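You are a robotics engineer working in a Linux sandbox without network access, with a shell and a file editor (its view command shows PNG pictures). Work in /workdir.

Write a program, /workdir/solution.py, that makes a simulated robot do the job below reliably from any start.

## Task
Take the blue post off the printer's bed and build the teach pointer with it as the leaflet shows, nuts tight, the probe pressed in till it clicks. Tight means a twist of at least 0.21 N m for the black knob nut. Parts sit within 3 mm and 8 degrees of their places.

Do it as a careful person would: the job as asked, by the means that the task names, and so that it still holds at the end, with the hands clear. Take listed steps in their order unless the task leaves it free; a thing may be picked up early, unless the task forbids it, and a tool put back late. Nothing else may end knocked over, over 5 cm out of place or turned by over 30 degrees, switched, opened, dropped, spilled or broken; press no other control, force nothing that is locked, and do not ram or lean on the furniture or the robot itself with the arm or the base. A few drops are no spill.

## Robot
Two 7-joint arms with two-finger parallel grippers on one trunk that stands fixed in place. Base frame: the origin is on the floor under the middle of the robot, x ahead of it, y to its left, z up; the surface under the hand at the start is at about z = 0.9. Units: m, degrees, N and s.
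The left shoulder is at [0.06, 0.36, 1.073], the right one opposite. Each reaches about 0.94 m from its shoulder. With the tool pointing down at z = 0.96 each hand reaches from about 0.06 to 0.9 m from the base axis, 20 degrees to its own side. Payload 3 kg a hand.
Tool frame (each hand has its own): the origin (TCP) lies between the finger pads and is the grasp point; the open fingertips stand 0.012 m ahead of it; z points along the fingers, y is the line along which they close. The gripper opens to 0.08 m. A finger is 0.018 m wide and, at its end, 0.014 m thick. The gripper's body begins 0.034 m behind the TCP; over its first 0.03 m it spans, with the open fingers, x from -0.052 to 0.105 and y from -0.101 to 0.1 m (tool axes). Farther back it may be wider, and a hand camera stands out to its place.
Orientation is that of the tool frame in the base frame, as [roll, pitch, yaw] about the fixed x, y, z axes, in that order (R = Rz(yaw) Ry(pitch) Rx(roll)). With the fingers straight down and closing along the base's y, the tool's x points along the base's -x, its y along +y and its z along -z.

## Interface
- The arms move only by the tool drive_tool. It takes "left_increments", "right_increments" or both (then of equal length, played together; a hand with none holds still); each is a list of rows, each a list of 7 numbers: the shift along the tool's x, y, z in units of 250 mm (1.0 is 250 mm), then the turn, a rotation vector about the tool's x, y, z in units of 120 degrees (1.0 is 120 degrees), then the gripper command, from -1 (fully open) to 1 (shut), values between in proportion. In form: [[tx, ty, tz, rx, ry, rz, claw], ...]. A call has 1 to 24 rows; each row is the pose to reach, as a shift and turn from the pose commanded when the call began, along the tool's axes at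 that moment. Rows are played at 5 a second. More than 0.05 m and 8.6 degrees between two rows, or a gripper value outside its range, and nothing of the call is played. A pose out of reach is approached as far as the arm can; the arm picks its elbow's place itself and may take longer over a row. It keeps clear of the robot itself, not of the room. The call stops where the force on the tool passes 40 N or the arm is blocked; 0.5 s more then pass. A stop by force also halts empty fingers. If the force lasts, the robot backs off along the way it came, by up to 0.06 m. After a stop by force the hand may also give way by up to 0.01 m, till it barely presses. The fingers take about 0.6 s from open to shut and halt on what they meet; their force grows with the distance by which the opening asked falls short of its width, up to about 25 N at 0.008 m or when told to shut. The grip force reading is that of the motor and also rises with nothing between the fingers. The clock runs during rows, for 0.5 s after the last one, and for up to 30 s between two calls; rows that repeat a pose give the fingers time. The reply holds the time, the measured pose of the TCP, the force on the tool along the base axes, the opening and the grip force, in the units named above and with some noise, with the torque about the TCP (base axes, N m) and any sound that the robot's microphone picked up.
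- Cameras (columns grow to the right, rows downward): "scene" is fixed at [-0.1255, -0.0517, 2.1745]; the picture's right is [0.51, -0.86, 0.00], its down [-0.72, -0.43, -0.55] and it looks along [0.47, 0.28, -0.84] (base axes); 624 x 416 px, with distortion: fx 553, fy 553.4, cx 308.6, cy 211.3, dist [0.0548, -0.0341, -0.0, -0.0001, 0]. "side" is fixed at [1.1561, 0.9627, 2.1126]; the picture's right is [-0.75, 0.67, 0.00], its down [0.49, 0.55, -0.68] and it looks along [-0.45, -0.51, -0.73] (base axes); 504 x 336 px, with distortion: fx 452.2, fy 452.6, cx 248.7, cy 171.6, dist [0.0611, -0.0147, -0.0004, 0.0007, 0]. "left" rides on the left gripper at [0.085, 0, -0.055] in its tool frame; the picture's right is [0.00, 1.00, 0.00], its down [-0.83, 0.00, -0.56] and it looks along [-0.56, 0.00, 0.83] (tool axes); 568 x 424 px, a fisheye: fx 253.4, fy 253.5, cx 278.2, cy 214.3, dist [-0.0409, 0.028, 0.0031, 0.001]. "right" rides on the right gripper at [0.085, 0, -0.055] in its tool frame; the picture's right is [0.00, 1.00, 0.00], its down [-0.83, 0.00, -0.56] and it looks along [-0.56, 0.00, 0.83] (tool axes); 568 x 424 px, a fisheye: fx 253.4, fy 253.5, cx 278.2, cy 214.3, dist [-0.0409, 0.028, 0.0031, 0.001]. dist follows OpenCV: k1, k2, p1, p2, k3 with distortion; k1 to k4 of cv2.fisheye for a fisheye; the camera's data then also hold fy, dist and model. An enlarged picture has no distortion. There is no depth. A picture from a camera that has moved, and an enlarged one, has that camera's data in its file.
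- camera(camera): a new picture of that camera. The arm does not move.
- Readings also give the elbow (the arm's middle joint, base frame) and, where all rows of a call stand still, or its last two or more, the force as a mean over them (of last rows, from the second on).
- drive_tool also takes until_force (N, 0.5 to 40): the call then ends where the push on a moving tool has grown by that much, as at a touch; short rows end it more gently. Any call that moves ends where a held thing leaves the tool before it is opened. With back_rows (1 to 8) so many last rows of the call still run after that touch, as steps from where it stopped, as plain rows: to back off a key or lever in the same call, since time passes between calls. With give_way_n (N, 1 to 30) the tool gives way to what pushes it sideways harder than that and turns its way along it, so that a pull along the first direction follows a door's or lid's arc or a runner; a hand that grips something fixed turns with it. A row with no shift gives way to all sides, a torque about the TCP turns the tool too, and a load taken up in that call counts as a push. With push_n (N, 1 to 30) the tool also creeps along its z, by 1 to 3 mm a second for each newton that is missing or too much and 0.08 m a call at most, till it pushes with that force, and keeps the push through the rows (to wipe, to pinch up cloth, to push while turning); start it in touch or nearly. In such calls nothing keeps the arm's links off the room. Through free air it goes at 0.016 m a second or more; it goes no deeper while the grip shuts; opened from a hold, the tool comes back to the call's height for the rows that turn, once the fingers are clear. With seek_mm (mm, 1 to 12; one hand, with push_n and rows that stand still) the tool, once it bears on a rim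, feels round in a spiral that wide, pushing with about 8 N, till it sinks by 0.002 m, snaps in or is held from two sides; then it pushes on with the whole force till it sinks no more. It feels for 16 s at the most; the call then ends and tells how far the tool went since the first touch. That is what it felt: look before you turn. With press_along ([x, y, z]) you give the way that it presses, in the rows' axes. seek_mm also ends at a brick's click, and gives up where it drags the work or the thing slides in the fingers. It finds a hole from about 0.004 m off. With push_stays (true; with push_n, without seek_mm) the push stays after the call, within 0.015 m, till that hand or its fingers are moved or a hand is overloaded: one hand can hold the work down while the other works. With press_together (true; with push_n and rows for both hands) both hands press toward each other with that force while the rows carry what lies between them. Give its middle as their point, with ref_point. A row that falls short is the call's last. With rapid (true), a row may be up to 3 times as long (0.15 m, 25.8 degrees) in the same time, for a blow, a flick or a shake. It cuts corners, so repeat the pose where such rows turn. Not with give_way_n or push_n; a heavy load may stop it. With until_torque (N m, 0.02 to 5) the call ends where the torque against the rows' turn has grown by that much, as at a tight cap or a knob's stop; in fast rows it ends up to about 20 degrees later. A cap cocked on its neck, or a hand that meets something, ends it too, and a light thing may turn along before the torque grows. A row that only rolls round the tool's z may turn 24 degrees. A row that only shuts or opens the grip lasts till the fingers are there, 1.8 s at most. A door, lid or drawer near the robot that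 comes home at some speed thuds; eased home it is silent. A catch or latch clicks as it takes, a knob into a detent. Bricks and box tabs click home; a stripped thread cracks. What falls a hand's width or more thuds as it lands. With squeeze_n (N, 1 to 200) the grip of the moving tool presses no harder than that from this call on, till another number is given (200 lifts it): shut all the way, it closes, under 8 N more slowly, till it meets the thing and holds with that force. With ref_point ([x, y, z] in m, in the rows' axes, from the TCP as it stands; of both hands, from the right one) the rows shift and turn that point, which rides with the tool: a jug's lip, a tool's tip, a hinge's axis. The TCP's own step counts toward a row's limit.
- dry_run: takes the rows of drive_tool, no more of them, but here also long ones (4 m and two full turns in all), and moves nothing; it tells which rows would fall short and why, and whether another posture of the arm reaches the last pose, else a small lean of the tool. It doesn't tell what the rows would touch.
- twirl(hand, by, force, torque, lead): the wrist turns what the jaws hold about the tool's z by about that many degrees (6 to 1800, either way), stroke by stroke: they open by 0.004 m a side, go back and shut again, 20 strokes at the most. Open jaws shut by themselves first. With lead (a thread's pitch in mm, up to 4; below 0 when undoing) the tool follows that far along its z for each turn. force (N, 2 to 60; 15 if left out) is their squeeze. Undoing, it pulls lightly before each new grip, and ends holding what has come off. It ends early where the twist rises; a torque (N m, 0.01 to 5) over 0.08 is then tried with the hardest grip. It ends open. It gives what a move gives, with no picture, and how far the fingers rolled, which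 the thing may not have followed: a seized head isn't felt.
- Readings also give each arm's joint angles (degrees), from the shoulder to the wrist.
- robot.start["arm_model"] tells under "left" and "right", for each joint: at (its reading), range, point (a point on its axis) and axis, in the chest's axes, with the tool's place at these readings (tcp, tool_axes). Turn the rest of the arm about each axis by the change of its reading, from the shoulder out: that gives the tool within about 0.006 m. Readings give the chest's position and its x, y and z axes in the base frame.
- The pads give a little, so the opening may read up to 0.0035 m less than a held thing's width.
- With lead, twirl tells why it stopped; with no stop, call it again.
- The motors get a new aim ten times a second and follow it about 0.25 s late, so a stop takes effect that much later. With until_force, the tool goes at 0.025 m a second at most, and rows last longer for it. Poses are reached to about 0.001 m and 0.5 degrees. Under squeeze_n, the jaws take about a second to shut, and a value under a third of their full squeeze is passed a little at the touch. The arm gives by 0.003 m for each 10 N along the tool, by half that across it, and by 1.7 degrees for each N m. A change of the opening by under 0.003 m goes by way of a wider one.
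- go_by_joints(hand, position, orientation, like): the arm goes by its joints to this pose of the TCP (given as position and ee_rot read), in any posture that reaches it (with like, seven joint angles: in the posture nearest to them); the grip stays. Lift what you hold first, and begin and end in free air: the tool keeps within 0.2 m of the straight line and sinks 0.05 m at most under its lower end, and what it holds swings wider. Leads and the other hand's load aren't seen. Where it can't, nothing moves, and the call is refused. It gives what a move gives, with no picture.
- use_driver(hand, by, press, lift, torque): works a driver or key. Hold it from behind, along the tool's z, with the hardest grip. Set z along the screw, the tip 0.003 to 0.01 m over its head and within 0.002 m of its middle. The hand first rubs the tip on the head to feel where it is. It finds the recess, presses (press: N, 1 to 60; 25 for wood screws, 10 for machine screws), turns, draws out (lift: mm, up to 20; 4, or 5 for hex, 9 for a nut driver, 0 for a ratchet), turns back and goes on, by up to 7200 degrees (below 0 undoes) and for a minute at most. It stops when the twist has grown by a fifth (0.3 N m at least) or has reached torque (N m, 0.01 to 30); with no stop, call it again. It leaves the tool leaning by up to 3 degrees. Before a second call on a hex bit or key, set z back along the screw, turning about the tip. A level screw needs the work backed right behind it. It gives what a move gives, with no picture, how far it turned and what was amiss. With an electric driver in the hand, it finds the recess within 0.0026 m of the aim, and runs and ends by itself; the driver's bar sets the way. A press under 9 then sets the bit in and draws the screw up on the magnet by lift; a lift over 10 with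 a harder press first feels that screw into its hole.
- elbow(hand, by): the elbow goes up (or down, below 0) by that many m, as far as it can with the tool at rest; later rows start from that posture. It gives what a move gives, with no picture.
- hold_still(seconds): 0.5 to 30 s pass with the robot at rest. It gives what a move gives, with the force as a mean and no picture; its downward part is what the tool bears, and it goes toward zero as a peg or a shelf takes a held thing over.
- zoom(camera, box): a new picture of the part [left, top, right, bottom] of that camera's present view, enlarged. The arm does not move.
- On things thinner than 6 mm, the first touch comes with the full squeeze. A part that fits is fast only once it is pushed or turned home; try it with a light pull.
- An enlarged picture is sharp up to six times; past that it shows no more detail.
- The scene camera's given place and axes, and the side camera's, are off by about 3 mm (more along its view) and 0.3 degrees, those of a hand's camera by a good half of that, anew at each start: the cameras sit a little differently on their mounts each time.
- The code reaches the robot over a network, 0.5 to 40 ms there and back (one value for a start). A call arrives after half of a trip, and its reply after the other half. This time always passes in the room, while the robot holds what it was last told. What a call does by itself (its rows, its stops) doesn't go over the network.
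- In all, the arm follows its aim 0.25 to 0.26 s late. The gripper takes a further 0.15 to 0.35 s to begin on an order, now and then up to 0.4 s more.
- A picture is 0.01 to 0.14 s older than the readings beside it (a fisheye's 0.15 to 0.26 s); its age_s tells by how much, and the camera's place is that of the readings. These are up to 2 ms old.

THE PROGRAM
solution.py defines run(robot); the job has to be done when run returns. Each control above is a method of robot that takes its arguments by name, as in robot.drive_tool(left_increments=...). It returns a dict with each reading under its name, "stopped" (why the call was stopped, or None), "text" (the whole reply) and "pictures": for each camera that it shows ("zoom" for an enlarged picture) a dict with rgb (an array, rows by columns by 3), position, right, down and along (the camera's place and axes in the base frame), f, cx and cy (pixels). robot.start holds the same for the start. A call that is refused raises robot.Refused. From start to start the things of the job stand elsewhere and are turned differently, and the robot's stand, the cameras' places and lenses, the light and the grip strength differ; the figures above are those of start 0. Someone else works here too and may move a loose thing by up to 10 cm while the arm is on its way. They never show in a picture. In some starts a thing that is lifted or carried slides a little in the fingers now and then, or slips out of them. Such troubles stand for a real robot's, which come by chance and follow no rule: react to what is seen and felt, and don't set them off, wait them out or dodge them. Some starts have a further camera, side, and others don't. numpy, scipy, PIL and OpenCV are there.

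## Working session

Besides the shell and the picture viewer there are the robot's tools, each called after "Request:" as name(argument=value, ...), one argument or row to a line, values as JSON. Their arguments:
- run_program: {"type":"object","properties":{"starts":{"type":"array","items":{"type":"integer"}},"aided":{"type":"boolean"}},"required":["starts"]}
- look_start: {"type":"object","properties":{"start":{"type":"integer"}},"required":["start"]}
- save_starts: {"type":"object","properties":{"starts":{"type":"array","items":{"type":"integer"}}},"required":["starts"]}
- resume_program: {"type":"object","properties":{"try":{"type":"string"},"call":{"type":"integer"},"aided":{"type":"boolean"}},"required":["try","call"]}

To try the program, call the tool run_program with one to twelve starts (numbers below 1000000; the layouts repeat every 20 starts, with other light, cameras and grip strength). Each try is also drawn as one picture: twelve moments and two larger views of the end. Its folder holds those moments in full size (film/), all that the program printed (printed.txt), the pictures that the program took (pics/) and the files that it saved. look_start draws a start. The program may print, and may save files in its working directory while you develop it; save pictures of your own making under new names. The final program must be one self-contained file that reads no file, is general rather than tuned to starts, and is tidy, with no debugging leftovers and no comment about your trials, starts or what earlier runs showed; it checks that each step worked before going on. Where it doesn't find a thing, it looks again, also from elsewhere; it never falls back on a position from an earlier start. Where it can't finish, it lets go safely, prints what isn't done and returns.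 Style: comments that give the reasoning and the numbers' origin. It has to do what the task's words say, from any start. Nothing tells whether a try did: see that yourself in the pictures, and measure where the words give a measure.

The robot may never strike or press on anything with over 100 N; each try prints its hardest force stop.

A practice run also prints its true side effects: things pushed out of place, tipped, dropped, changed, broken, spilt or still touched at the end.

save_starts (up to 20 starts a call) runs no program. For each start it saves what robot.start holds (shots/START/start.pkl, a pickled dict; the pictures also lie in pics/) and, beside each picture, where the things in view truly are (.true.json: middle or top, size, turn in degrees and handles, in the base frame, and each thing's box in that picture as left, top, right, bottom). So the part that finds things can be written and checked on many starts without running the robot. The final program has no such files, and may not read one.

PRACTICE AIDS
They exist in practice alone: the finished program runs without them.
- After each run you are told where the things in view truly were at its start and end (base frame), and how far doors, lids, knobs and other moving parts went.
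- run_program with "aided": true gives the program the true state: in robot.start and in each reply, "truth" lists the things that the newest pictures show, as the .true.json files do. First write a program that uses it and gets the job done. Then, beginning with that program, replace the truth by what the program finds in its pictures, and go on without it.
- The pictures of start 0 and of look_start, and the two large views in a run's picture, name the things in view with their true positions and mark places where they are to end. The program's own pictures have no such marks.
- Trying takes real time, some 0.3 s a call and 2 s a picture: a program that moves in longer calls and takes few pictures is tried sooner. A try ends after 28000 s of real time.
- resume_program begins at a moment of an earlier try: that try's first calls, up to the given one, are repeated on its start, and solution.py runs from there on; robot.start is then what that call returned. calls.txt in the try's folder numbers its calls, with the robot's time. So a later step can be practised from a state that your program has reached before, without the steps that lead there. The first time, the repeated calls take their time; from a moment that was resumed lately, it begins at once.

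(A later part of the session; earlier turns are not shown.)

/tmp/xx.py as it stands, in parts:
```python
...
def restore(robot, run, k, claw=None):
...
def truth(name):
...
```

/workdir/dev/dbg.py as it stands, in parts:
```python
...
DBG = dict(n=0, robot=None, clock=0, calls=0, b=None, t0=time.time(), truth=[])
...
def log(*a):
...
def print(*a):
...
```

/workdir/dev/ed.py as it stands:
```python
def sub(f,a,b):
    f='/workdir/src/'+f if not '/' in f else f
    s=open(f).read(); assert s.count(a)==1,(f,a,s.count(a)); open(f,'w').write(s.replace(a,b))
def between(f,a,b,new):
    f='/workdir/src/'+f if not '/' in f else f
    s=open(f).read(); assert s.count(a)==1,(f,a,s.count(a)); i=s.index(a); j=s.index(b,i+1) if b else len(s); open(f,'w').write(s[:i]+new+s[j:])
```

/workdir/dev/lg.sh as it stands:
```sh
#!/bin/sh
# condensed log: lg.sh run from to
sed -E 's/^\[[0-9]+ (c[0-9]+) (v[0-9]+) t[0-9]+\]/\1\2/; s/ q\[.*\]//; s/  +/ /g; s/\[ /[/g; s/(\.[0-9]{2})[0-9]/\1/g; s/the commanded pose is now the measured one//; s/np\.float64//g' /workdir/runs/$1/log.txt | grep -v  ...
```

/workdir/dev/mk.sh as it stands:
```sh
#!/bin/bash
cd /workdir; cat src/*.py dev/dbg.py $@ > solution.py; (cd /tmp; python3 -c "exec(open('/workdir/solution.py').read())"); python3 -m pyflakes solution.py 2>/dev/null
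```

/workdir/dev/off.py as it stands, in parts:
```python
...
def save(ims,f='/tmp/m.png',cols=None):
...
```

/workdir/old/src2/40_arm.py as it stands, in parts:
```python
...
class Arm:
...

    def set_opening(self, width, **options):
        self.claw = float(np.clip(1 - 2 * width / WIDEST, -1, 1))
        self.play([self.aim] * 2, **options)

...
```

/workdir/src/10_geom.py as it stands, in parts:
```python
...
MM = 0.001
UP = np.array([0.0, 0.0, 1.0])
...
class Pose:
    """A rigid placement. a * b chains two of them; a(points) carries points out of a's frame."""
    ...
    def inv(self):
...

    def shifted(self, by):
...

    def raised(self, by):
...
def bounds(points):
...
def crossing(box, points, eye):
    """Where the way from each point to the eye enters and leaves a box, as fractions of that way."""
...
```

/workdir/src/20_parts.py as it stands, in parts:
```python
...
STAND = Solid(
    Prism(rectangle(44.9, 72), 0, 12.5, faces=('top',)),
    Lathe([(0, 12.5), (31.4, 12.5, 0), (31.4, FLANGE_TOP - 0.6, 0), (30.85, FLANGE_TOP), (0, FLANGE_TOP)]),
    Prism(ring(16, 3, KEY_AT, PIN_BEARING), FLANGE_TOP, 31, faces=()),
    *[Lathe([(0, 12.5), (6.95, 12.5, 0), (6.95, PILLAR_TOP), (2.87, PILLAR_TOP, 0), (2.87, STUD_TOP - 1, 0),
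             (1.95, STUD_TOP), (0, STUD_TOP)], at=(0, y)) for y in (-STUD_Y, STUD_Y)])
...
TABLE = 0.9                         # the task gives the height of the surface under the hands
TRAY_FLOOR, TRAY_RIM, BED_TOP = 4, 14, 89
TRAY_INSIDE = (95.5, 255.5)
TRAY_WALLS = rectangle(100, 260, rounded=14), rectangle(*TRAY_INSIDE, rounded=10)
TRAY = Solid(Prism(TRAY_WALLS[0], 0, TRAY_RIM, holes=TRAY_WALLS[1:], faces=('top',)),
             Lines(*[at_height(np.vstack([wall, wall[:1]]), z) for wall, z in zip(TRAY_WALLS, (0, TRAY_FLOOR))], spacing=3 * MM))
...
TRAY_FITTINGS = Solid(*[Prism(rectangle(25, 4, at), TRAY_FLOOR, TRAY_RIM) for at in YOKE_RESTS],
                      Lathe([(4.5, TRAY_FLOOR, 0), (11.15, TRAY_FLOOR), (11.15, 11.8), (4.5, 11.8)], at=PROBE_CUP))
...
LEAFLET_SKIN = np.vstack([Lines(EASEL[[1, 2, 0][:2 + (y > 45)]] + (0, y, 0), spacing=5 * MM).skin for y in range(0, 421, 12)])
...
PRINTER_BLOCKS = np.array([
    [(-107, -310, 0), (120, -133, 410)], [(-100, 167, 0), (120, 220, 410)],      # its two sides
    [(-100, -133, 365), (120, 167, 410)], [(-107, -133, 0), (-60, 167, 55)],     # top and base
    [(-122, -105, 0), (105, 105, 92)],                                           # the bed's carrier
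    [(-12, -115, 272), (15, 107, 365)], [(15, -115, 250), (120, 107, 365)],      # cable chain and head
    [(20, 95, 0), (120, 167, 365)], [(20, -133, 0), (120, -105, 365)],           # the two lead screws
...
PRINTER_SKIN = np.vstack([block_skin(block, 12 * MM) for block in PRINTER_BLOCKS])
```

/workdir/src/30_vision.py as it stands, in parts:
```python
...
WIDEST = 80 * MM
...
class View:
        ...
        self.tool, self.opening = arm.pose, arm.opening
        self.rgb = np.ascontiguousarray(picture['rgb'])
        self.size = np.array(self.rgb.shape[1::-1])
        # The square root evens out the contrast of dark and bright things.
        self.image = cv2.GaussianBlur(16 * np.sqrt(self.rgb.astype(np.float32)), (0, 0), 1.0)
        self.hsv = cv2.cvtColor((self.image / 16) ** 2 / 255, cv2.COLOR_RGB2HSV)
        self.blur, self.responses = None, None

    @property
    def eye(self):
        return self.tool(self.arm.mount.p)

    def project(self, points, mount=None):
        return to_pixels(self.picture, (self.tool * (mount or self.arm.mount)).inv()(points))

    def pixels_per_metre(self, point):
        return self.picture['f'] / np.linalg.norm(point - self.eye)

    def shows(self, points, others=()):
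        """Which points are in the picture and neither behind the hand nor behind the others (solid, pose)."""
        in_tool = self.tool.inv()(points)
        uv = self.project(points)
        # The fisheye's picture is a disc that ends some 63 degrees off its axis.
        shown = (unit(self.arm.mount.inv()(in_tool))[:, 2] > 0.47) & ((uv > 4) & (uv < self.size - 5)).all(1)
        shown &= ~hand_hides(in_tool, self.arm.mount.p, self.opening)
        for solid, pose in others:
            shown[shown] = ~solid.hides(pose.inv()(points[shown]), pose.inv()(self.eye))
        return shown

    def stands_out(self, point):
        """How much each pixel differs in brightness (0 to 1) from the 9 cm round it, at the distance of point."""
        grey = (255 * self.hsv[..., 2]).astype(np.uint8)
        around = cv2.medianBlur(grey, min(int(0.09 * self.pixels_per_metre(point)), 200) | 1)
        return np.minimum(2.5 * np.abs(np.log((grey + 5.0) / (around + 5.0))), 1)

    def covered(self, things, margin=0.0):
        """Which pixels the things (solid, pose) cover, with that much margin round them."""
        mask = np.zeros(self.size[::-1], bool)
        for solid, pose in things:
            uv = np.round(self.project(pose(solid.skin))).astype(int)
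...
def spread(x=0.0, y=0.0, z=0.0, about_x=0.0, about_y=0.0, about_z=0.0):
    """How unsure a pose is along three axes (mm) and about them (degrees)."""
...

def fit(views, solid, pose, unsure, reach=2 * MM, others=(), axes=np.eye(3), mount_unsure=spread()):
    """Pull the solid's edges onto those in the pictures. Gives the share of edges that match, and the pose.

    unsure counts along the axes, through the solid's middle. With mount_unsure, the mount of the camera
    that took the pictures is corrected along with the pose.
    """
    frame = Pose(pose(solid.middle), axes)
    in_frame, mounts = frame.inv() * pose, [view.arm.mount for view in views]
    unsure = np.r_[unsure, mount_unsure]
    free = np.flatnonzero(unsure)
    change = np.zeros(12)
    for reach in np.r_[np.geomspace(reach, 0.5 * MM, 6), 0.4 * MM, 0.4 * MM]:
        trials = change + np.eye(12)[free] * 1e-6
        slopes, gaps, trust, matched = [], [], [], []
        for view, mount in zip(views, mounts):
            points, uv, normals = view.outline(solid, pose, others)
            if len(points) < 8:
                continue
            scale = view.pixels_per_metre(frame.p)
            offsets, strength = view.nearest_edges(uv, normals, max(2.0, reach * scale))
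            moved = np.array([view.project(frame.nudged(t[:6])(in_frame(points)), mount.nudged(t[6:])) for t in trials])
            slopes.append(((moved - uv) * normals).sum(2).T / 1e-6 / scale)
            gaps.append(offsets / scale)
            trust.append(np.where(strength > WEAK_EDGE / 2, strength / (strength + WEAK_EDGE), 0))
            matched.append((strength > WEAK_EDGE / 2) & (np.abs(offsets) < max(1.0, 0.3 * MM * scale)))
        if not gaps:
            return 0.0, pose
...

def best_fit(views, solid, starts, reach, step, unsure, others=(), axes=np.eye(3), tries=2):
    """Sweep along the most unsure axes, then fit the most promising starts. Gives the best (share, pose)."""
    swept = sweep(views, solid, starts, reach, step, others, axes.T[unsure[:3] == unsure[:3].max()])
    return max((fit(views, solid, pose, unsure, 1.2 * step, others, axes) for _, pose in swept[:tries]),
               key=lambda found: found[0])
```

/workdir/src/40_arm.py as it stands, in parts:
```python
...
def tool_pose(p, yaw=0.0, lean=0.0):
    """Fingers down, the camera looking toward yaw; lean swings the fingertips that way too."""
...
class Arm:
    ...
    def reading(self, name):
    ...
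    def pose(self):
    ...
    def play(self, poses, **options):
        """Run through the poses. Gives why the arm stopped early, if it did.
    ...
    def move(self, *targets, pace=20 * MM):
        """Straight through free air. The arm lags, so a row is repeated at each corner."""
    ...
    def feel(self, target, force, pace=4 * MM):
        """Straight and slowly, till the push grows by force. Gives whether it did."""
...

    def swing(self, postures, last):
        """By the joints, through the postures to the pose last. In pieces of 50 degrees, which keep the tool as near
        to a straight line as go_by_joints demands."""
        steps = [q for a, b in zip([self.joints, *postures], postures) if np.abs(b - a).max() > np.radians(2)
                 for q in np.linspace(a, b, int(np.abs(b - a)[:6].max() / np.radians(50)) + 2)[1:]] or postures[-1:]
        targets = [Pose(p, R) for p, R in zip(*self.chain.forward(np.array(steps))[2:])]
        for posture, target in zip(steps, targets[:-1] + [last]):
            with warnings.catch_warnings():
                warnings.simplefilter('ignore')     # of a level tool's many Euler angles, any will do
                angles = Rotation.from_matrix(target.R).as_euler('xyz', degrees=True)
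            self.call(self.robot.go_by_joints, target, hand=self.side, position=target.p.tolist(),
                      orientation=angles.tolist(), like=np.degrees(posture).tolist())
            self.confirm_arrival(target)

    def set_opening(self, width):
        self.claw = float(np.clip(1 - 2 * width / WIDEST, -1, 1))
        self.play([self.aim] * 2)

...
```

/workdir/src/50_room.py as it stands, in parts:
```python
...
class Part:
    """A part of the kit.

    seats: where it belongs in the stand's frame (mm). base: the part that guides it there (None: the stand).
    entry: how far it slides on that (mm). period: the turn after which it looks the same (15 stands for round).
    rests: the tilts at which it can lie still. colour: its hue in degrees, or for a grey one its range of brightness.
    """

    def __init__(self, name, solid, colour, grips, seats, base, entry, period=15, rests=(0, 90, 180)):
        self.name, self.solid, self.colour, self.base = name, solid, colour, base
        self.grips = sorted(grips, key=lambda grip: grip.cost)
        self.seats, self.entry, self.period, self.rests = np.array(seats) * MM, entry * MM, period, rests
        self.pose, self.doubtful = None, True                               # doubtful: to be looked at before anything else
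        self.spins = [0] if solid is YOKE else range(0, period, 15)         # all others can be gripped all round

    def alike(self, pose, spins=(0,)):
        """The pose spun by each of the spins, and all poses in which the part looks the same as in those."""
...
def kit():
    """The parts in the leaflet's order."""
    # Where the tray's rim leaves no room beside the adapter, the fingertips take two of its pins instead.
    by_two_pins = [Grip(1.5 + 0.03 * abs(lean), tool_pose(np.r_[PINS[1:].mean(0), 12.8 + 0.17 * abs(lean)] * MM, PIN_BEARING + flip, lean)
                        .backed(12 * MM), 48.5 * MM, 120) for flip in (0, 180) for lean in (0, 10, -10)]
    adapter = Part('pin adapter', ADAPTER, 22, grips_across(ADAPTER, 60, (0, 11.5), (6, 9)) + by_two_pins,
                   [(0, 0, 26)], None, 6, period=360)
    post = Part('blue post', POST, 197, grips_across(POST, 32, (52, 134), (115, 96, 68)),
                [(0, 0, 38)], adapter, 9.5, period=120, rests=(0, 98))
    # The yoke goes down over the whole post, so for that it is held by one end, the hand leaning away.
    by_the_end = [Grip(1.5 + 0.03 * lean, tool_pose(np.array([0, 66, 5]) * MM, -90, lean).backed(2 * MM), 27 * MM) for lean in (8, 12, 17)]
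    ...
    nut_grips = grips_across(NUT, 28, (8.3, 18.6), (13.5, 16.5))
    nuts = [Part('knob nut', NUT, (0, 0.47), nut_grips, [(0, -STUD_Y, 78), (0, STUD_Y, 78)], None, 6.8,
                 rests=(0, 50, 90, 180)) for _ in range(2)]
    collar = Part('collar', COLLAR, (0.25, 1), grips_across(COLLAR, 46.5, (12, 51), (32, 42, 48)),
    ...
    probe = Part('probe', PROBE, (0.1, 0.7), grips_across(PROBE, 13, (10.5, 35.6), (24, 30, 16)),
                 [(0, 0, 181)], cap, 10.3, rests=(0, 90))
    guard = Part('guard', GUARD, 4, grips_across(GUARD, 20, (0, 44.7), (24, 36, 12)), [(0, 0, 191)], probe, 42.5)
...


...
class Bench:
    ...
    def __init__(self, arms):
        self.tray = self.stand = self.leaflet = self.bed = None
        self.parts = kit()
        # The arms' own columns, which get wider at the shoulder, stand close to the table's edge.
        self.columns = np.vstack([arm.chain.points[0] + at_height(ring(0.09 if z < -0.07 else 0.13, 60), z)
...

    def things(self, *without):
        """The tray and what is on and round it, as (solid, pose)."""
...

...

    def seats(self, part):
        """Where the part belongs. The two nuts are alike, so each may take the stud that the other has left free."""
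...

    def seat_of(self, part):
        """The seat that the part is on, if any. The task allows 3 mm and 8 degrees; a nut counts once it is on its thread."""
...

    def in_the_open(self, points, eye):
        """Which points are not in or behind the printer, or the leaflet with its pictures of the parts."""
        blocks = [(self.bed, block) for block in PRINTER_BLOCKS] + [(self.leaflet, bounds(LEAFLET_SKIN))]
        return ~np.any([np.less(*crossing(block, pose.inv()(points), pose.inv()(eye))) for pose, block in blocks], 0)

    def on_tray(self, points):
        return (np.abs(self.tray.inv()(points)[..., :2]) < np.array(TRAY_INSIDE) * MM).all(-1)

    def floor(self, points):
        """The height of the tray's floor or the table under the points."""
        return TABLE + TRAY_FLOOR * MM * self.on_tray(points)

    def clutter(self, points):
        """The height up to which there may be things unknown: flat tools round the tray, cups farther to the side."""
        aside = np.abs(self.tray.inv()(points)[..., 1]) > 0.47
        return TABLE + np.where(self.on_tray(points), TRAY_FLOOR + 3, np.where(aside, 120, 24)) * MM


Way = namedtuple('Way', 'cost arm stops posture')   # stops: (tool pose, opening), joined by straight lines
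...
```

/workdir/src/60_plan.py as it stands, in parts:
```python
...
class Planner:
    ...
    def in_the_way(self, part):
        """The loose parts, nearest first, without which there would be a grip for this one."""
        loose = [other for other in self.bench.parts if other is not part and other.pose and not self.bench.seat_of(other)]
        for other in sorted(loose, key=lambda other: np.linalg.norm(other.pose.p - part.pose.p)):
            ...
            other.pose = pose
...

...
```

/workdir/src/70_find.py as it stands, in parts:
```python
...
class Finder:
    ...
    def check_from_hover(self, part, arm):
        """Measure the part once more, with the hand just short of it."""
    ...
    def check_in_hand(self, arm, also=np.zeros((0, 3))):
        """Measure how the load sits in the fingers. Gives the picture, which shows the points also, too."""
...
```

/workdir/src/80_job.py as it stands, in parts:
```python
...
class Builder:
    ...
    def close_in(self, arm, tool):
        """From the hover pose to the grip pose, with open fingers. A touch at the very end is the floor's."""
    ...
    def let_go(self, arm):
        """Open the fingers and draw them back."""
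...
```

Request:
resume_program(
  try="030_start13",
  call=206,
  aided=true,
)

```text
start 13: the program ran to its end; ended at 436 s after 42 calls; force stops 0; side effects: tp yoke is still touched; picture: runs/032_start13/film.png
truly, at the start (base frame, m): blue printed part middle [0.808, -0.053, 1.058], turned 39.0 degrees; pin adapter middle [0.431, 0.206, 0.915], turned 92.0 degrees; clamp yoke middle [0.535, 0.14, 0.919], turned -90.0 degrees; grip collar middle [0.475, -0.316, 0.926], turned 3.0 degrees; nose cap middle [0.62, 0.008, 0.919], turned -138.0 degrees; tip guard middle [0.576, -0.184, 0.927], turned -97.0 degrees; black knob nut middle [0.567, -0.138, 0.913], turned 68.0 degrees; black knob nut middle [0.406, -0.186, 0.913], turned 178.0 degrees; steel probe middle [0.53, -0.225, 0.93], turned -90.0 degrees; head cable chain middle [0.854, 0.056, 1.22], slid to 0.0 (shut 0.0, open 0.055); printer gantry middle [0.901, -0.023, 1.219], slid to 0.0 (shut 0.0, open 0.168); hex key middle [0.65, 0.09, 0.902], turned -78.0 degrees; print key middle [0.744, -0.258, 1.061], slid to -0.0 (shut 0.0, open 0.003); printed test cube middle [0.685, 0.26, 0.91], turned 21.0 degrees; stop key middle [0.743, -0.294, 1.061], slid to -0.0 (shut 0.0, open 0.003); heat key middle [0.744, -0.258, 1.03], slid to -0.0 (shut 0.0, open 0.003)
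truly, at the end (base frame, m): blue printed part middle [0.5, -0.02, 1.011], turned 30.0 degrees; pin adapter middle [0.5, -0.02, 0.941], turned -90.0 degrees; clamp yoke middle [0.5, -0.02, 1.001], turned -90.0 degrees; grip collar middle [0.475, -0.316, 0.926], turned 3.0 degrees; nose cap middle [0.62, 0.008, 0.919], turned -138.0 degrees; tip guard middle [0.576, -0.184, 0.927], turned -97.0 degrees; black knob nut middle [0.567, -0.138, 0.913], turned 68.0 degrees; black knob nut middle [0.406, -0.186, 0.913], turned 178.0 degrees; steel probe middle [0.53, -0.225, 0.93], turned -90.0 degrees; flange stand middle [0.5, -0.02, 0.946], turned -90.0 degrees; pointer kit tray middle [0.49, -0.02, 0.907], turned -90.0 degrees; hex key middle [0.65, 0.09, 0.902], turned -78.0 degrees; pliers middle [0.673, -0.14, 0.908], turned 82.0 degrees; printed test cube middle [0.685, 0.26, 0.91], turned 21.0 degrees; print bed middle [0.838, -0.017, 0.98], slid to 0.17 (shut 0.0, open 0.17); printed gear middle [0.65, 0.35, 0.908], turned -90.0 degrees
truly, parts that move: head cable chain slides from 0 (shut) to 55 (open) mm: 0 at the start, 0 to 0 on the way, 0 at the end; printer gantry slides from 0 (shut) to 168 (open) mm: 0 at the start, 0 to 0.1 on the way, 0.1 at the end; print key slides from 0 (shut) to 3 (open) mm: -0 at the start, -0 to -0 on the way, -0 at the end; stop key slides from 0 (shut) to 3 (open) mm: -0 at the start, -0 to -0 on the way, -0 at the end; heat key slides from 0 (shut) to 3 (open) mm: -0 at the start, -0 to -0 on the way, -0 at the end; print bed slides from 0 (shut) to 170 (open) mm: 170 at the start, 170 to 170 on the way, 170 at the end; bed key slides from 0 (shut) to 3 (open) mm: -0 at the start, -0 to -0 on the way, -0 at the end; laptop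 lid turns from 0 (shut) to 135 (open) degrees: 128.1 at the start, 128.1 to 128.1 on the way, 128.1 at the end
-0.2 t0.2) [-0.2  0.1 -0.6]  [] 381.8 [(array([ 0.,  0., 97.]), -90.0, 0)]
look (-0.5 0.2 91.8 y-0.1 t0.2) [-0.4 -0.1  0.6]  [] 382.8 [(array([ 0.,  0., 97.]), -90.0, 0)]
touch (2.1 -2.2 84.7 y-0.1 t0.2) [-0.2  0.3  1.4] e force on the tool changed by as much [] 385.7 [(array([ 2., -2., 90.]), -90.0, 0)]
seek (0.1 -0.1 68.2 y-0.7 t0.1) [-0.6 -0.6  0.3]  sank and bears again, or is held from [': [-0.0012, 0.0021, -0.0165]'] 390.2 [(array([ 0.,  0., 73.]), -91.0, 0)]
look (-0.0 -0.4 68.3 y-0.8 t0.2) [ 0.6  0.5 -0.3]  [] 391.2 [(array([ 0.,  0., 73.]), -91.0, 0)]
up (-0.5 -0.1 92.3 y-0.8 t0.2) [-1.1 -0.9  0. ]  [] 394.3 [(array([ 0.,  0., 97.]), -91.0, 0)]
look (-0.5 -0.2 91.9 y-0.8 t0.2) [ 0.   0.2 -0.8]  [] 395.3 [(array([ 0.,  0., 97.]), -91.0, 0)]
touch (-0.8 2.6 84.6 y0.2 t0.2) [-0.3 -0.2  0.1] e force on the tool changed by as much [] 398.2 [(array([ 0.,  3., 90.]), -89.0, 0)]
seek (0.2 0.2 68.3 y0.2 t0.3) [ 0.3 -0.5  0.8]  sank and bears again, or is held from [': [-0.0003, -0.002, -0.0165]'] 403.7 [(array([ 0.,  0., 73.]), -90.0, 0)]
look (0.1 0.1 68.2 y0.1 t0.2) [-0.1  0.2  0.1]  [] 404.7 [(array([ 0.,  0., 73.]), -90.0, 0)]
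up (-0.0 -0.0 92.0 y0.1 t0.2) [0.9 0.2 0.5]  [] 408.0 [(array([ 0.,  0., 97.]), -90.0, 0)]
look (-0.0 0.0 91.7 y0.1 t0.2) [0.3 0.9 0.4]  [] 409.0 [(array([ 0.,  0., 97.]), -90.0, 0)]
touch (-1.0 0.1 68.2 y-0.9 t0.2) [ 0.7  0.2 -0.3] he force on the tool changed by as muc [] 413.5 [(array([ 0.,  0., 73.]), -90.0, 0)]
seek (-2.2 0.7 68.3 y-1.8 t0.4) [ 1.6 -1.2 -0.3]  sank and bears again, or is held from [': [-0.0005, 0.0006, -0.0002]'] 418.2 [(array([-1.,  0., 73.]), -90.0, 0)]
look (-0.9 -1.4 68.1 y-0.5 t0.4) [ 0.6 -0.2  0.2]  [] 419.2 [(array([-1.,  0., 73.]), -90.0, 0)]
up (-1.1 -1.8 92.3 y-0.6 t0.4) [-0.3  0.8 -0.3]  [] 422.4 [(array([-1.,  0., 97.]), -90.0, 0)]
look (-1.1 -0.9 92.1 y-0.4 t0.1) [0.4 0.9 0.9]  [] 423.4 [(array([-1.,  0., 97.]), -90.0, 0)]
touch (-0.1 -2.9 84.3 y-0.3 t0.1) [-0.2  0.   0.3] e force on the tool changed by as much [] 426.4 [(array([ 0., -3., 90.]), -90.0, 0)]
seek (0.3 -0.4 68.3 y-0.4 t0.2) [ 0.3 -0.3  0. ]  sank and bears again, or is held from ['h: [0.0005, 0.0025, -0.0165]'] 431.1 [(array([ 1.,  0., 73.]), -90.0, 0)]
look (0.2 -0.5 68.3 y-0.4 t0.2) [-0.4  0.1  0.5]  [] 432.1 [(array([ 1.,  0., 73.]), -90.0, 0)]
up (0.2 -0.8 92.3 y-0.4 t0.2) [-0.6  1.   0.2]  [] 435.2 [(array([ 0.,  0., 97.]), -90.0, 0)]
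look (0.2 -0.7 92.0 y-0.4 t0.2) [0.  1.2 0.1]  [] 436.2 [(array([ 0.,  0., 97.]), -90.0, 0)]
```

```bash
cd /workdir; sh dev/lg.sh 032_start13 | grep -v "  !\| ! " | cut -c1-190
```

```text
c2v1 in hand yoke 0.89 (-0.9 1.5 95.0 y-0.4 t0.5) [-0.01 1.94 0.38 0.41 0.02 -0.04]
c2v1 PRINT start (-0.9 1.5 95.0 y-0.4 t0.5) [-0.5 0.3 -0.1] [] 368.90 [(array([-1., 2., 100.]), -90.0, 1)]
c4v1 PRINT touch (1.1 2.5 84.6 y-0.2 t0.2) [0.5 0.1 0. ] e force on the tool changed by as much [] 371.80 [(array([1., 3., 90.]), -90.0, 0)]
c5v1 PRINT seek (0.1 0.0 68.1 y-0.1 t0.4) [-0.4 0. 0.8] sank and bears again, or is held from [' [-0.004, -0.006, -0.015]'] 377.50 [(array([0., 0., 73.]), -90.0, 0)]
c7v2 in hand yoke 0.85 (0.1 0.2 68.0 y-0.2 t0.3) [0.01 0.16 -0.07 0.16 0. -0.09]
c7v2 PRINT look (0.1 0.2 68.0 y-0.2 t0.3) [-0.5 0.4 0. ] [] 378.50 [(array([0., 0., 73.]), -90.0, 0)]
c8v2 PRINT up (-0.5 0.1 91.9 y-0.2 t0.2) [-0.2 0.1 -0.6] [] 381.80 [(array([0., 0., 97.]), -90.0, 0)]
c10v3 in hand yoke 0.90 (-0.5 0.2 91.8 y-0.1 t0.2) [0.02 0.19 -0.02 0.12 0.02 0.12]
c10v3 PRINT look (-0.5 0.2 91.8 y-0.1 t0.2) [-0.4 -0.1 0.6] [] 382.80 [(array([0., 0., 97.]), -90.0, 0)]
c12v3 PRINT touch (2.1 -2.2 84.7 y-0.1 t0.2) [-0.2 0.3 1.4] e force on the tool changed by as much [] 385.70 [(array([2., -2., 90.]), -90.0, 0)]
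c13v3 PRINT seek (0.1 -0.1 68.2 y-0.7 t0.1) [-0.6 -0.6 0.3] sank and bears again, or is held from [': [-0.002, 0.001, -0.015]'] 390.20 [(array([0., 0., 73.]), -91.0, 0)]
c15v4 in hand yoke 0.85 (-0.0 -0.4 68.3 y-0.8 t0.2) [-0.13 -0.28 0.04 -0.03 0.06 -0.13]
c15v4 PRINT look (-0.0 -0.4 68.3 y-0.8 t0.2) [0.6 0.5 -0.3] [] 391.20 [(array([0., 0., 73.]), -91.0, 0)]
c16v4 PRINT up (-0.5 -0.1 92.3 y-0.8 t0.2) [-1.1 -0.9 0. ] [] 394.30 [(array([0., 0., 97.]), -91.0, 0)]
c18v5 in hand yoke 0.88 (-0.5 -0.2 91.9 y-0.8 t0.2) [0.04 -0.03 -0.08 0.11 0. 0.02]
c18v5 PRINT look (-0.5 -0.2 91.9 y-0.8 t0.2) [0. 0.2 -0.8] [] 395.30 [(array([0., 0., 97.]), -91.0, 0)]
c20v5 PRINT touch (-0.8 2.6 84.6 y0.2 t0.2) [-0.3 -0.2 0.1] e force on the tool changed by as much [] 398.20 [(array([0., 3., 90.]), -89.0, 0)]
c21v5 PRINT seek (0.2 0.2 68.3 y0.2 t0.3) [0.3 -0.5 0.8] sank and bears again, or is held from [': [-0.003, -0.00, -0.015]'] 403.70 [(array([0., 0., 73.]), -90.0, 0)]
c23v6 in hand yoke 0.85 (0.1 0.1 68.2 y0.1 t0.2) [-0.12 -0.24 -0.16 0.16 -0.04 -0.09]
c23v6 PRINT look (0.1 0.1 68.2 y0.1 t0.2) [-0.1 0.2 0.1] [] 404.70 [(array([0., 0., 73.]), -90.0, 0)]
c24v6 PRINT up (-0.0 -0.0 92.0 y0.1 t0.2) [0.9 0.2 0.5] [] 408.00 [(array([0., 0., 97.]), -90.0, 0)]
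c26v7 in hand yoke 0.89 (-0.0 0.0 91.7 y0.1 t0.2) [0.01 0.07 -0.06 0.14 -0.01 -0. ]
c26v7 PRINT look (-0.0 0.0 91.7 y0.1 t0.2) [0.3 0.9 0.4] [] 409.00 [(array([0., 0., 97.]), -90.0, 0)]
c28v7 PRINT touch (-1.0 0.1 68.2 y-0.9 t0.2) [0.7 0.2 -0.3] he force on the tool changed by as muc [] 413.50 [(array([0., 0., 73.]), -90.0, 0)]
c29v7 PRINT seek (-2.2 0.7 68.3 y-1.8 t0.4) [1.6 -1.2 -0.3] sank and bears again, or is held from [': [-0.005, 0.006, -0.002]'] 418.20 [(array([-1., 0., 73.]), -90.0, 0)]
c31v8 in hand yoke 0.77 (-0.9 -1.4 68.1 y-0.5 t0.4) [1.35 -1.99 -0.21 -0.02 0.14 1.27]
c31v8 PRINT look (-0.9 -1.4 68.1 y-0.5 t0.4) [0.6 -0.2 0.2] [] 419.20 [(array([-1., 0., 73.]), -90.0, 0)]
c32v8 PRINT up (-1.1 -1.8 92.3 y-0.6 t0.4) [-0.3 0.8 -0.3] [] 422.40 [(array([-1., 0., 97.]), -90.0, 0)]
c34v9 in hand yoke 0.90 (-1.1 -0.9 92.1 y-0.4 t0.1) [0.13 0.88 0.07 0.29 0.11 0.2 ]
c34v9 PRINT look (-1.1 -0.9 92.1 y-0.4 t0.1) [0.4 0.9 0.9] [] 423.40 [(array([-1., 0., 97.]), -90.0, 0)]
c36v9 PRINT touch (-0.1 -2.9 84.3 y-0.3 t0.1) [-0.2 0. 0.3] e force on the tool changed by as much [] 426.40 [(array([0., -3., 90.]), -90.0, 0)]
c37v9 PRINT seek (0.3 -0.4 68.3 y-0.4 t0.2) [0.3 -0.3 0. ] sank and bears again, or is held from ['h: [0.005, 0.005, -0.015]'] 431.10 [(array([1., 0., 73.]), -90.0, 0)]
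c39v10 in hand yoke 0.86 (0.2 -0.5 68.3 y-0.4 t0.2) [-0.05 -0.03 0. -0. 0.03 -0.03]
c39v10 PRINT look (0.2 -0.5 68.3 y-0.4 t0.2) [-0.4 0.1 0.5] [] 432.10 [(array([1., 0., 73.]), -90.0, 0)]
c40v10 PRINT up (0.2 -0.8 92.3 y-0.4 t0.2) [-0.6 1. 0.2] [] 435.20 [(array([0., 0., 97.]), -90.0, 0)]
c42v11 in hand yoke 0.91 (0.2 -0.7 92.0 y-0.4 t0.2) [0.01 0.12 -0.05 0.11 -0.01 0.01]
c42v11 PRINT look (0.2 -0.7 92.0 y-0.4 t0.2) [0. 1.2 0.1] [] 436.20 [(array([0., 0., 97.]), -90.0, 0)]
```

```bash
cd /workdir; cat > /tmp/x.py <<'E'
@guarded
def run(robot):
    b,arm=restore(robot,'030_start13',52); y=arm.load; S=b.bench.stand
    def say(t): log(t,arm.load and arm.pose*arm.held,arm.opening,arm.reading('grasp_force'),(arm.reply['stopped'] or '')[32:70],DBG['clock'],truth('yoke'))
    b.finder.check_in_hand(arm); say('start')
    arm.move(arm.aim.raised(0.105)); place=S*Pose((-0.05,0.165,0))
    arm.move(place.raised(0.2)*arm.held.inv(),place.raised(0.03)*arm.held.inv())
    for lean in (12,8):
        b.finder.check_in_hand(arm); arm.move(place.raised(0.02)*arm.held.inv())
        arm.feel(place*arm.held.inv(),4,2*MM); say('down')
        b.let_go(arm); y.pose=place; b.finder.check_from_hover(y,arm)
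        low=1.0+12*np.cos(np.radians(lean))+9.5*np.sin(np.radians(lean))
        tool=y.pose*tool_pose(np.array([0,66+(low-5)*np.tan(np.radians(lean)),low])*MM,-90,lean)
        b.close_in(arm,tool); arm.set_opening(0); arm.load,arm.held,y.pose=y,arm.pose.inv()*y.pose,None
        arm.move(arm.aim.raised(0.04)); 
        for i in range(3):
            b.finder.check_in_hand(arm); say('held')
            t=arm.aim; arm.move(t.raised(0.12),t.raised(0.12).shifted([0,-.04,0]),t.raised(0.12),t)
        b.finder.check_in_hand(arm); say('held')
E
cat dev/res.py /tmp/x.py > /tmp/xx.py; sh dev/mk.sh /tmp/xx.py; (top -b -d 5 -n 30 > /tmp/top.txt &)
```

```text
(no output)
```

Request:
resume_program(
  try="030_start13",
  call=206,
  aided=true,
)

```text
start 13: the program ran to its end; ended at 416 s after 31 calls; force stops 0; side effects: none; picture: runs/033_start13/film.png
truly, at the start (base frame, m): blue printed part middle [0.808, -0.053, 1.058], turned 39.0 degrees; pin adapter middle [0.431, 0.206, 0.915], turned 92.0 degrees; clamp yoke middle [0.535, 0.14, 0.919], turned -90.0 degrees; grip collar middle [0.475, -0.316, 0.926], turned 3.0 degrees; nose cap middle [0.62, 0.008, 0.919], turned -138.0 degrees; tip guard middle [0.576, -0.184, 0.927], turned -97.0 degrees; black knob nut middle [0.567, -0.138, 0.913], turned 68.0 degrees; black knob nut middle [0.406, -0.186, 0.913], turned 178.0 degrees; steel probe middle [0.53, -0.225, 0.93], turned -90.0 degrees; head cable chain middle [0.854, 0.056, 1.22], slid to 0.0 (shut 0.0, open 0.055); printer gantry middle [0.901, -0.023, 1.219], slid to 0.0 (shut 0.0, open 0.168); hex key middle [0.65, 0.09, 0.902], turned -78.0 degrees; print key middle [0.744, -0.258, 1.061], slid to -0.0 (shut 0.0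, open 0.003); printed test cube middle [0.685, 0.26, 0.91], turned 21.0 degrees; stop key middle [0.743, -0.294, 1.061], slid to -0.0 (shut 0.0, open 0.003); heat key middle [0.744, -0.258, 1.03], slid to -0.0 (shut 0.0, open 0.003)
truly, at the end (base frame, m): blue printed part middle [0.499, -0.019, 1.011], turned 30.0 degrees; pin adapter middle [0.5, -0.019, 0.941], turned -90.0 degrees; clamp yoke middle [0.428, 0.107, 0.909], turned -110.0 degrees; grip collar middle [0.475, -0.316, 0.926], turned 3.0 degrees; nose cap middle [0.62, 0.008, 0.919], turned -138.0 degrees; tip guard middle [0.576, -0.184, 0.927], turned -97.0 degrees; black knob nut middle [0.567, -0.138, 0.913], turned 68.0 degrees; black knob nut middle [0.406, -0.186, 0.913], turned 178.0 degrees; steel probe middle [0.53, -0.225, 0.93], turned -90.0 degrees; printed test cube middle [0.685, 0.26, 0.91], turned 21.0 degrees; printed gear middle [0.652, 0.35, 0.908], turned -91.0 degrees; hex key middle [0.65, 0.09, 0.902], turned -78.0 degrees; pointer kit tray middle [0.49, -0.02, 0.907], turned -90.0 degrees; flange stand middle [0.5, -0.02, 0.946], turned -90.0 degrees; printed gear middle [0.698, 0.395, 0.908], turned -53.0 degrees; pointer leaflet middle [0.504, 0.528, 1.033], turned -82.0 degrees
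truly, parts that move: head cable chain slides from 0 (shut) to 55 (open) mm: 0 at the start, 0 to 0 on the way, 0 at the end; printer gantry slides from 0 (shut) to 168 (open) mm: 0 at the start, 0 to 0 on the way, 0 at the end; print key slides from 0 (shut) to 3 (open) mm: -0 at the start, -0 to -0 on the way, -0 at the end; stop key slides from 0 (shut) to 3 (open) mm: -0 at the start, -0 to -0 on the way, -0 at the end; heat key slides from 0 (shut) to 3 (open) mm: -0 at the start, -0 to -0 on the way, -0 at the end; print bed slides from 0 (shut) to 170 (open) mm: 170 at the start, 170 to 170 on the way, 170 at the end; bed key slides from 0 (shut) to 3 (open) mm: -0 at the start, -0 to -0 on the way, -0 at the end; laptop lid turns from 0 (shut) to 135 (open) degrees: 128.1 at the start, 128.1 to 128.1 on the way, 128.1 at the end
y", line 2020, in run
    try: f(robot)
         ~^^^^^^^
  File "solution.py", line 2032, in run
    b.finder.check_in_hand(arm); arm.move(place.raised(0.02)*arm.held.inv())
                                 ~~~~~~~~^^^^^^^^^^^^^^^^^^^^^^^^^^^^^^^^^^^
  File "solution.py", line 771, in move
    self.play([pose for a, b in zip([self.aim, *targets], targets) for pose in [*line(a, b, pace), b]])
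    ~~~~~~~~~^^^^^^^^^^^^^^^^^^^^^^^^^^^^^^^^^^^^^^^^^^^^^^^^^^^^^^^^^^^^^^^^^^^^^^^^^^^^^^^^^^^^^^^^^^
  File "solution.py", line 755, in play
    if self.call(self.robot.drive_tool, batch[-1], **{f'{self.side}_increments': rows}, **options):
       ~~~~~~~~~^^^^^^^^^^^^^^^^^^^^^^^^^^^^^^^^^^^^^^^^^^^^^^^^^^^^^^^^^^^^^^^^^^^^^^^^^^^^^^^^^^
  File "solution.py", line 744, in call
    raise Trouble(f'the {part.name} slipped out of the fingers')
<run_path>.Trouble: the yoke slipped out of the fingers
```

```bash
cd /workdir; pkill top; grep -A1 "PID" /tmp/top.txt | grep -v "PID\|--" | sort -k9 -n | tail -3; sh dev/lg.sh $(ls runs | tail -1) | cut -c1-150
```

```text
 6241 agent     20   0  529772 148260  51108 S   8.4   3.6   0:02.51 python3.13
 6241 agent     20   0  529772 148260  51108 S   8.8   3.6   0:01.95 python3.13
 6241 agent     20   0  458880 147948  48116 S  20.0   3.6   0:01.00 python3.13
c2v1 in hand yoke 0.87 (-0.7 1.5 95.0 y-0.5 t0.5) [-0.01 1.94 0.38 0.39 0.02 -0.05]
c2v1 start (-0.7 1.5 95.0 y-0.5 t0.5) 0.02 28.00 368.90 [(array([-1., 2., 100.]), -90.0, 1)]
c6v2 in hand yoke 0.93 (-48.9 166.2 29.1 y-0.1 t0.3) [0. 0.81 0.17 0.14 -0.03 0. ]
c8v2 down (-48.9 165.9 7.3 y0.1 t0.5) 0.02 28.70 e force on the tool changed by as much 379.80 [(array([-49., 166., 12.]), -89.0, 0)]
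c12v3 hover yoke 0.98 (-49.9 165.5 0.0 y0.6 t0.0) [-0.73 0.27 0. ]
c19v4 in hand yoke 0.48 (-50.3 166.0 37.9 y1.8 t1.5) [-0.02 0.68 -2.73 1.44 -0.32 1.31]
c19v4 held (-50.3 166.0 37.9 y1.8 t1.5) 0.02 28.10 393.60 [(array([-50., 163., 43.]), -90.0, 3)]
c22v5 in hand yoke 0.95 (-50.3 163.2 37.0 y0.1 t3.2) [0.08 -3.14 -0.38 1.65 0.05 -1.78]
c22v5 held (-50.3 163.2 37.0 y0.1 t3.2) 0.02 27.50 400.30 [(array([-50., 163., 42.]), -90.0, 3)]
c25v6 in hand yoke 0.86 (-50.0 159.7 29.6 y-0.3 t9.0) [-0.19 -4.27 -7.41 5.74 0.17 -0.45]
c25v6 held (-50.0 159.7 29.6 y-0.3 t9.0) 0.02 28.10 406.70 [(array([-50., 163., 36.]), -90.0, 9)]
c28v7 in hand yoke 0.84 (-49.6 157.9 28.5 y0.1 t9.3) [0.19 -1.71 -0.62 0.34 -0.21 0.39]
c28v7 held (-49.6 157.9 28.5 y0.1 t9.3) 0.02 28.60 413.50 [(array([-49., 163., 35.]), -89.0, 10)]
c30v8 in hand yoke 0.85 (-49.5 158.1 28.4 y0.1 t9.4) [0.05 0.26 -0.06 0.09 -0.02 0.08]
c31v8 ! drive_tool stopped in row 3 (left hand): the held thing left the tool;  []
c31v8 Traceback (most recent call last):| File "solution.py", line 2020, in run| try: f(robot)| ~^^^^^^^| File "solution.py", line 2032, in run| b.fin
```

```bash
cd /workdir; ls runs/030_start5/film; python3 -c "
from PIL import Image
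im=Image.open('runs/030_start5/film.png'); print(im.size); w,h=im.size; im.crop((0,int(h*.55),w,h)).save('/tmp/m.png')"
```

```text
00_0s.png
01_81s.png
02_134s.png
03_198s.png
04_323s.png
05_548s.png
06_852s.png
07_1108s.png
08_1374s.png
09_1605s.png
10_1996s.png
11_2374s.png
(1280, 1000)
```

View /tmp/m.png

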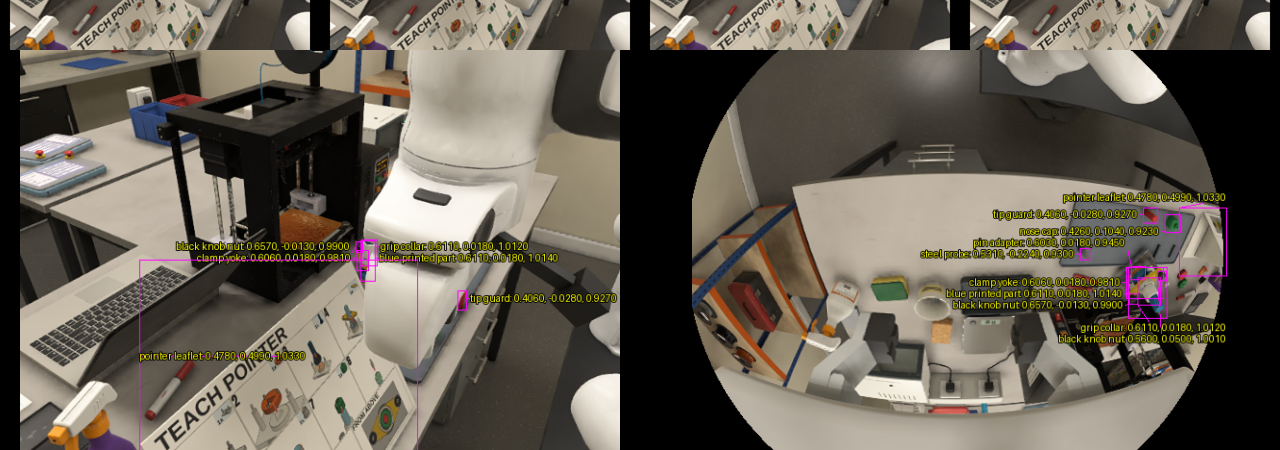

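```bash
cd /workdir; mkdir -p old/src3; cp src/* old/src3/; cat > /tmp/e.py <<'E'
exec(open('/workdir/dev/ed.py').read())
# ---- fit: pivot
sub('30_vision.py','''def fit(views, solid, pose, unsure, reach=2 * MM, others=(), axes=np.eye(3), mount_unsure=spread()):''',
'''def fit(views, solid, pose, unsure, reach=2 * MM, others=(), axes=np.eye(3), pivot=None, mount_unsure=spread()):''')
sub('30_vision.py','''    unsure counts along the axes, through the solid's middle. With mount_unsure, the mount of the camera
    that took the pictures is corrected along with the pose.
    """
    frame = Pose(pose(solid.middle), axes)
''','''    unsure counts along the axes, through the pivot or else the solid's middle. With mount_unsure, the mount of
    the camera that took the pictures is corrected along with the pose.
    """
    middle = pose(solid.middle)
    frame = Pose(middle if pivot is None else pivot, axes)
''')
sub('30_vision.py','scale = view.pixels_per_metre(frame.p)','scale = view.pixels_per_metre(middle)')
sub('30_vision.py','others=(), axes=np.eye(3), tries=2):','others=(), axes=np.eye(3), pivot=None, tries=2):')
sub('30_vision.py','1.2 * step, others, axes) for','1.2 * step, others, axes, pivot) for')
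sub('20_parts.py','TRAY_INSIDE = (95.5, 255.5)\n','TRAY_INSIDE = (95.5, 255.5)\nTABLE_EDGE = -141                   # the near one, from the tray\'s middle\n')

# ---- arm
sub('40_arm.py','''    def swing(self, postures, last):''','''    def seek(self, force):
        """Press down, and feel round for the hole that the load has missed."""
        self.play([self.aim] * 2, push_n=force, seek_mm=4, press_along=(self.aim.R.T @ -UP).tolist())
        self.aim = self.pose

    def swing(self, postures, last):''')
sub('40_arm.py','''    def set_opening(self, width):
        self.claw = float(np.clip(1 - 2 * width / WIDEST, -1, 1))
        self.play([self.aim] * 2)''','''    def set_opening(self, width, **options):
        self.claw = float(np.clip(1 - 2 * width / WIDEST, -1, 1))
        self.play([self.aim] * 2, **options)''')

# ---- parts and bench
sub('50_room.py','''    entry: how far it slides on that (mm). period: the turn after which it looks the same (15 stands for round).
    rests: the tilts at which it can lie still. colour: its hue in degrees, or for a grey one its range of brightness.
    """

    def __init__(self, name, solid, colour, grips, seats, base, entry, period=15, rests=(0, 90, 180)):''',
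'''    entry: how far it goes on to that (mm), stiff: how much of this takes a twist or a push.
    period: the turn after which it looks the same (15 stands for round). rests: the tilts at which it can lie still.
    colour: its hue in degrees, or for a grey one its range of brightness.
    """

    def __init__(self, name, solid, colour, grips, seats, base, entry, stiff=0, period=15, rests=(0, 90, 180)):''')
sub('50_room.py','''self.seats, self.entry, self.period, self.rests = np.array(seats) * MM, entry * MM, period, rests''',
'''self.seats, self.entry, self.stiff = np.array(seats) * MM, entry * MM, stiff * MM
        self.period, self.rests = period, rests''')
sub('50_room.py','None, 6.8,\n                 rests=(0, 50, 90, 180))','None, 6.8,\n                 stiff=6, rests=(0, 50, 90, 180))')
sub('50_room.py','cap, 10.3, rests=(0, 90))','cap, 10.3, stiff=6, rests=(0, 90))')
sub('50_room.py','''        self.parts = kit()
''','''        self.arms, self.parts, self.built = arms, kit(), []
''')
between('50_room.py','    def things(self, *without):','    def seats(self, part):','''    @property
    def due(self):
        """The next part to be built in."""
        return next((part for part in self.parts if part not in self.built), None)

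    def move_stand(self, pose):
        for part in self.built:
            part.pose = pose * self.stand.inv() * part.pose
        self.stand = pose

    def things(self, *without):
        """The tray and what is on and round it, as (solid, pose)."""
        return [(TRAY, self.tray), (TRAY_FITTINGS, self.tray), (STAND, self.stand),
                *[(part.solid, part.pose) for part in self.parts if part.pose and part not in without]]

    def skin(self, *without):
        """All to keep off. While the part that is due is lost, it may well be on its seat."""
        things, due = self.things(*without), self.due
        if due and not due.pose and due not in (*without, *[arm.load for arm in self.arms]):
            things += [(due.solid, seat) for seat in self.seats(due)]
        return np.vstack([self.columns, self.leaflet(LEAFLET_SKIN), self.bed(PRINTER_SKIN),
                          *[pose(solid.skin) for solid, pose in things]])

''')
between('50_room.py','    def in_the_open(self, points, eye):','    def on_tray(self, points):','''    def in_the_open(self, points, eye):
        """Which points are seen against the table, and not in or behind the printer or the leaflet with its pictures."""
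        blocks = [(self.bed, block) for block in PRINTER_BLOCKS] + [(self.leaflet, bounds(LEAFLET_SKIN))]
        behind = eye + (points - eye) * (eye[2] - TABLE) / (eye[2] - points[:, 2:])
        return (~np.any([np.less(*crossing(block, pose.inv()(points), pose.inv()(eye))) for pose, block in blocks], 0)
                & (self.tray.inv()(behind)[:, 0] > (TABLE_EDGE + 4) * MM))

    def can_rest(self, part, pose):
        """Whether the part could stay like that: not sunk into the floor, and lying on or against something."""
        points, middle = pose(part.solid.skin), pose(part.solid.middle)
        if (points[:, 2] - self.floor(middle)).min() < -(3 + TRAY_FLOOR * self.on_tray(points).any() * (not self.on_tray(points).all())) * MM:
            return False
        if self.tray.inv()(middle)[0] < TABLE_EDGE * MM:
            return False
        near = np.vstack([self.bed(PRINTER_SKIN), *[place(solid.skin) for solid, place in self.things(part)]])
        return (points[:, 2] - self.clutter(points)).min() < 0 or cKDTree(points).query(near, distance_upper_bound=4 * MM)[0].min() < np.inf

''')
sub('60_plan.py','other.pose and not self.bench.seat_of(other)]','other.pose and other not in self.bench.built]')
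E
python3 /tmp/e.py; grep -n "can_rest" -A9 src/50_room.py | head -5
```

```text
157:    def can_rest(self, part, pose):
158-        """Whether the part could stay like that: not sunk into the floor, and lying on or against something."""
159-        points, middle = pose(part.solid.skin), pose(part.solid.middle)
160-        if (points[:, 2] - self.floor(middle)).min() < -(3 + TRAY_FLOOR * self.on_tray(points).any() * (not self.on_tray(points).all())) * MM:
161-            return False
```

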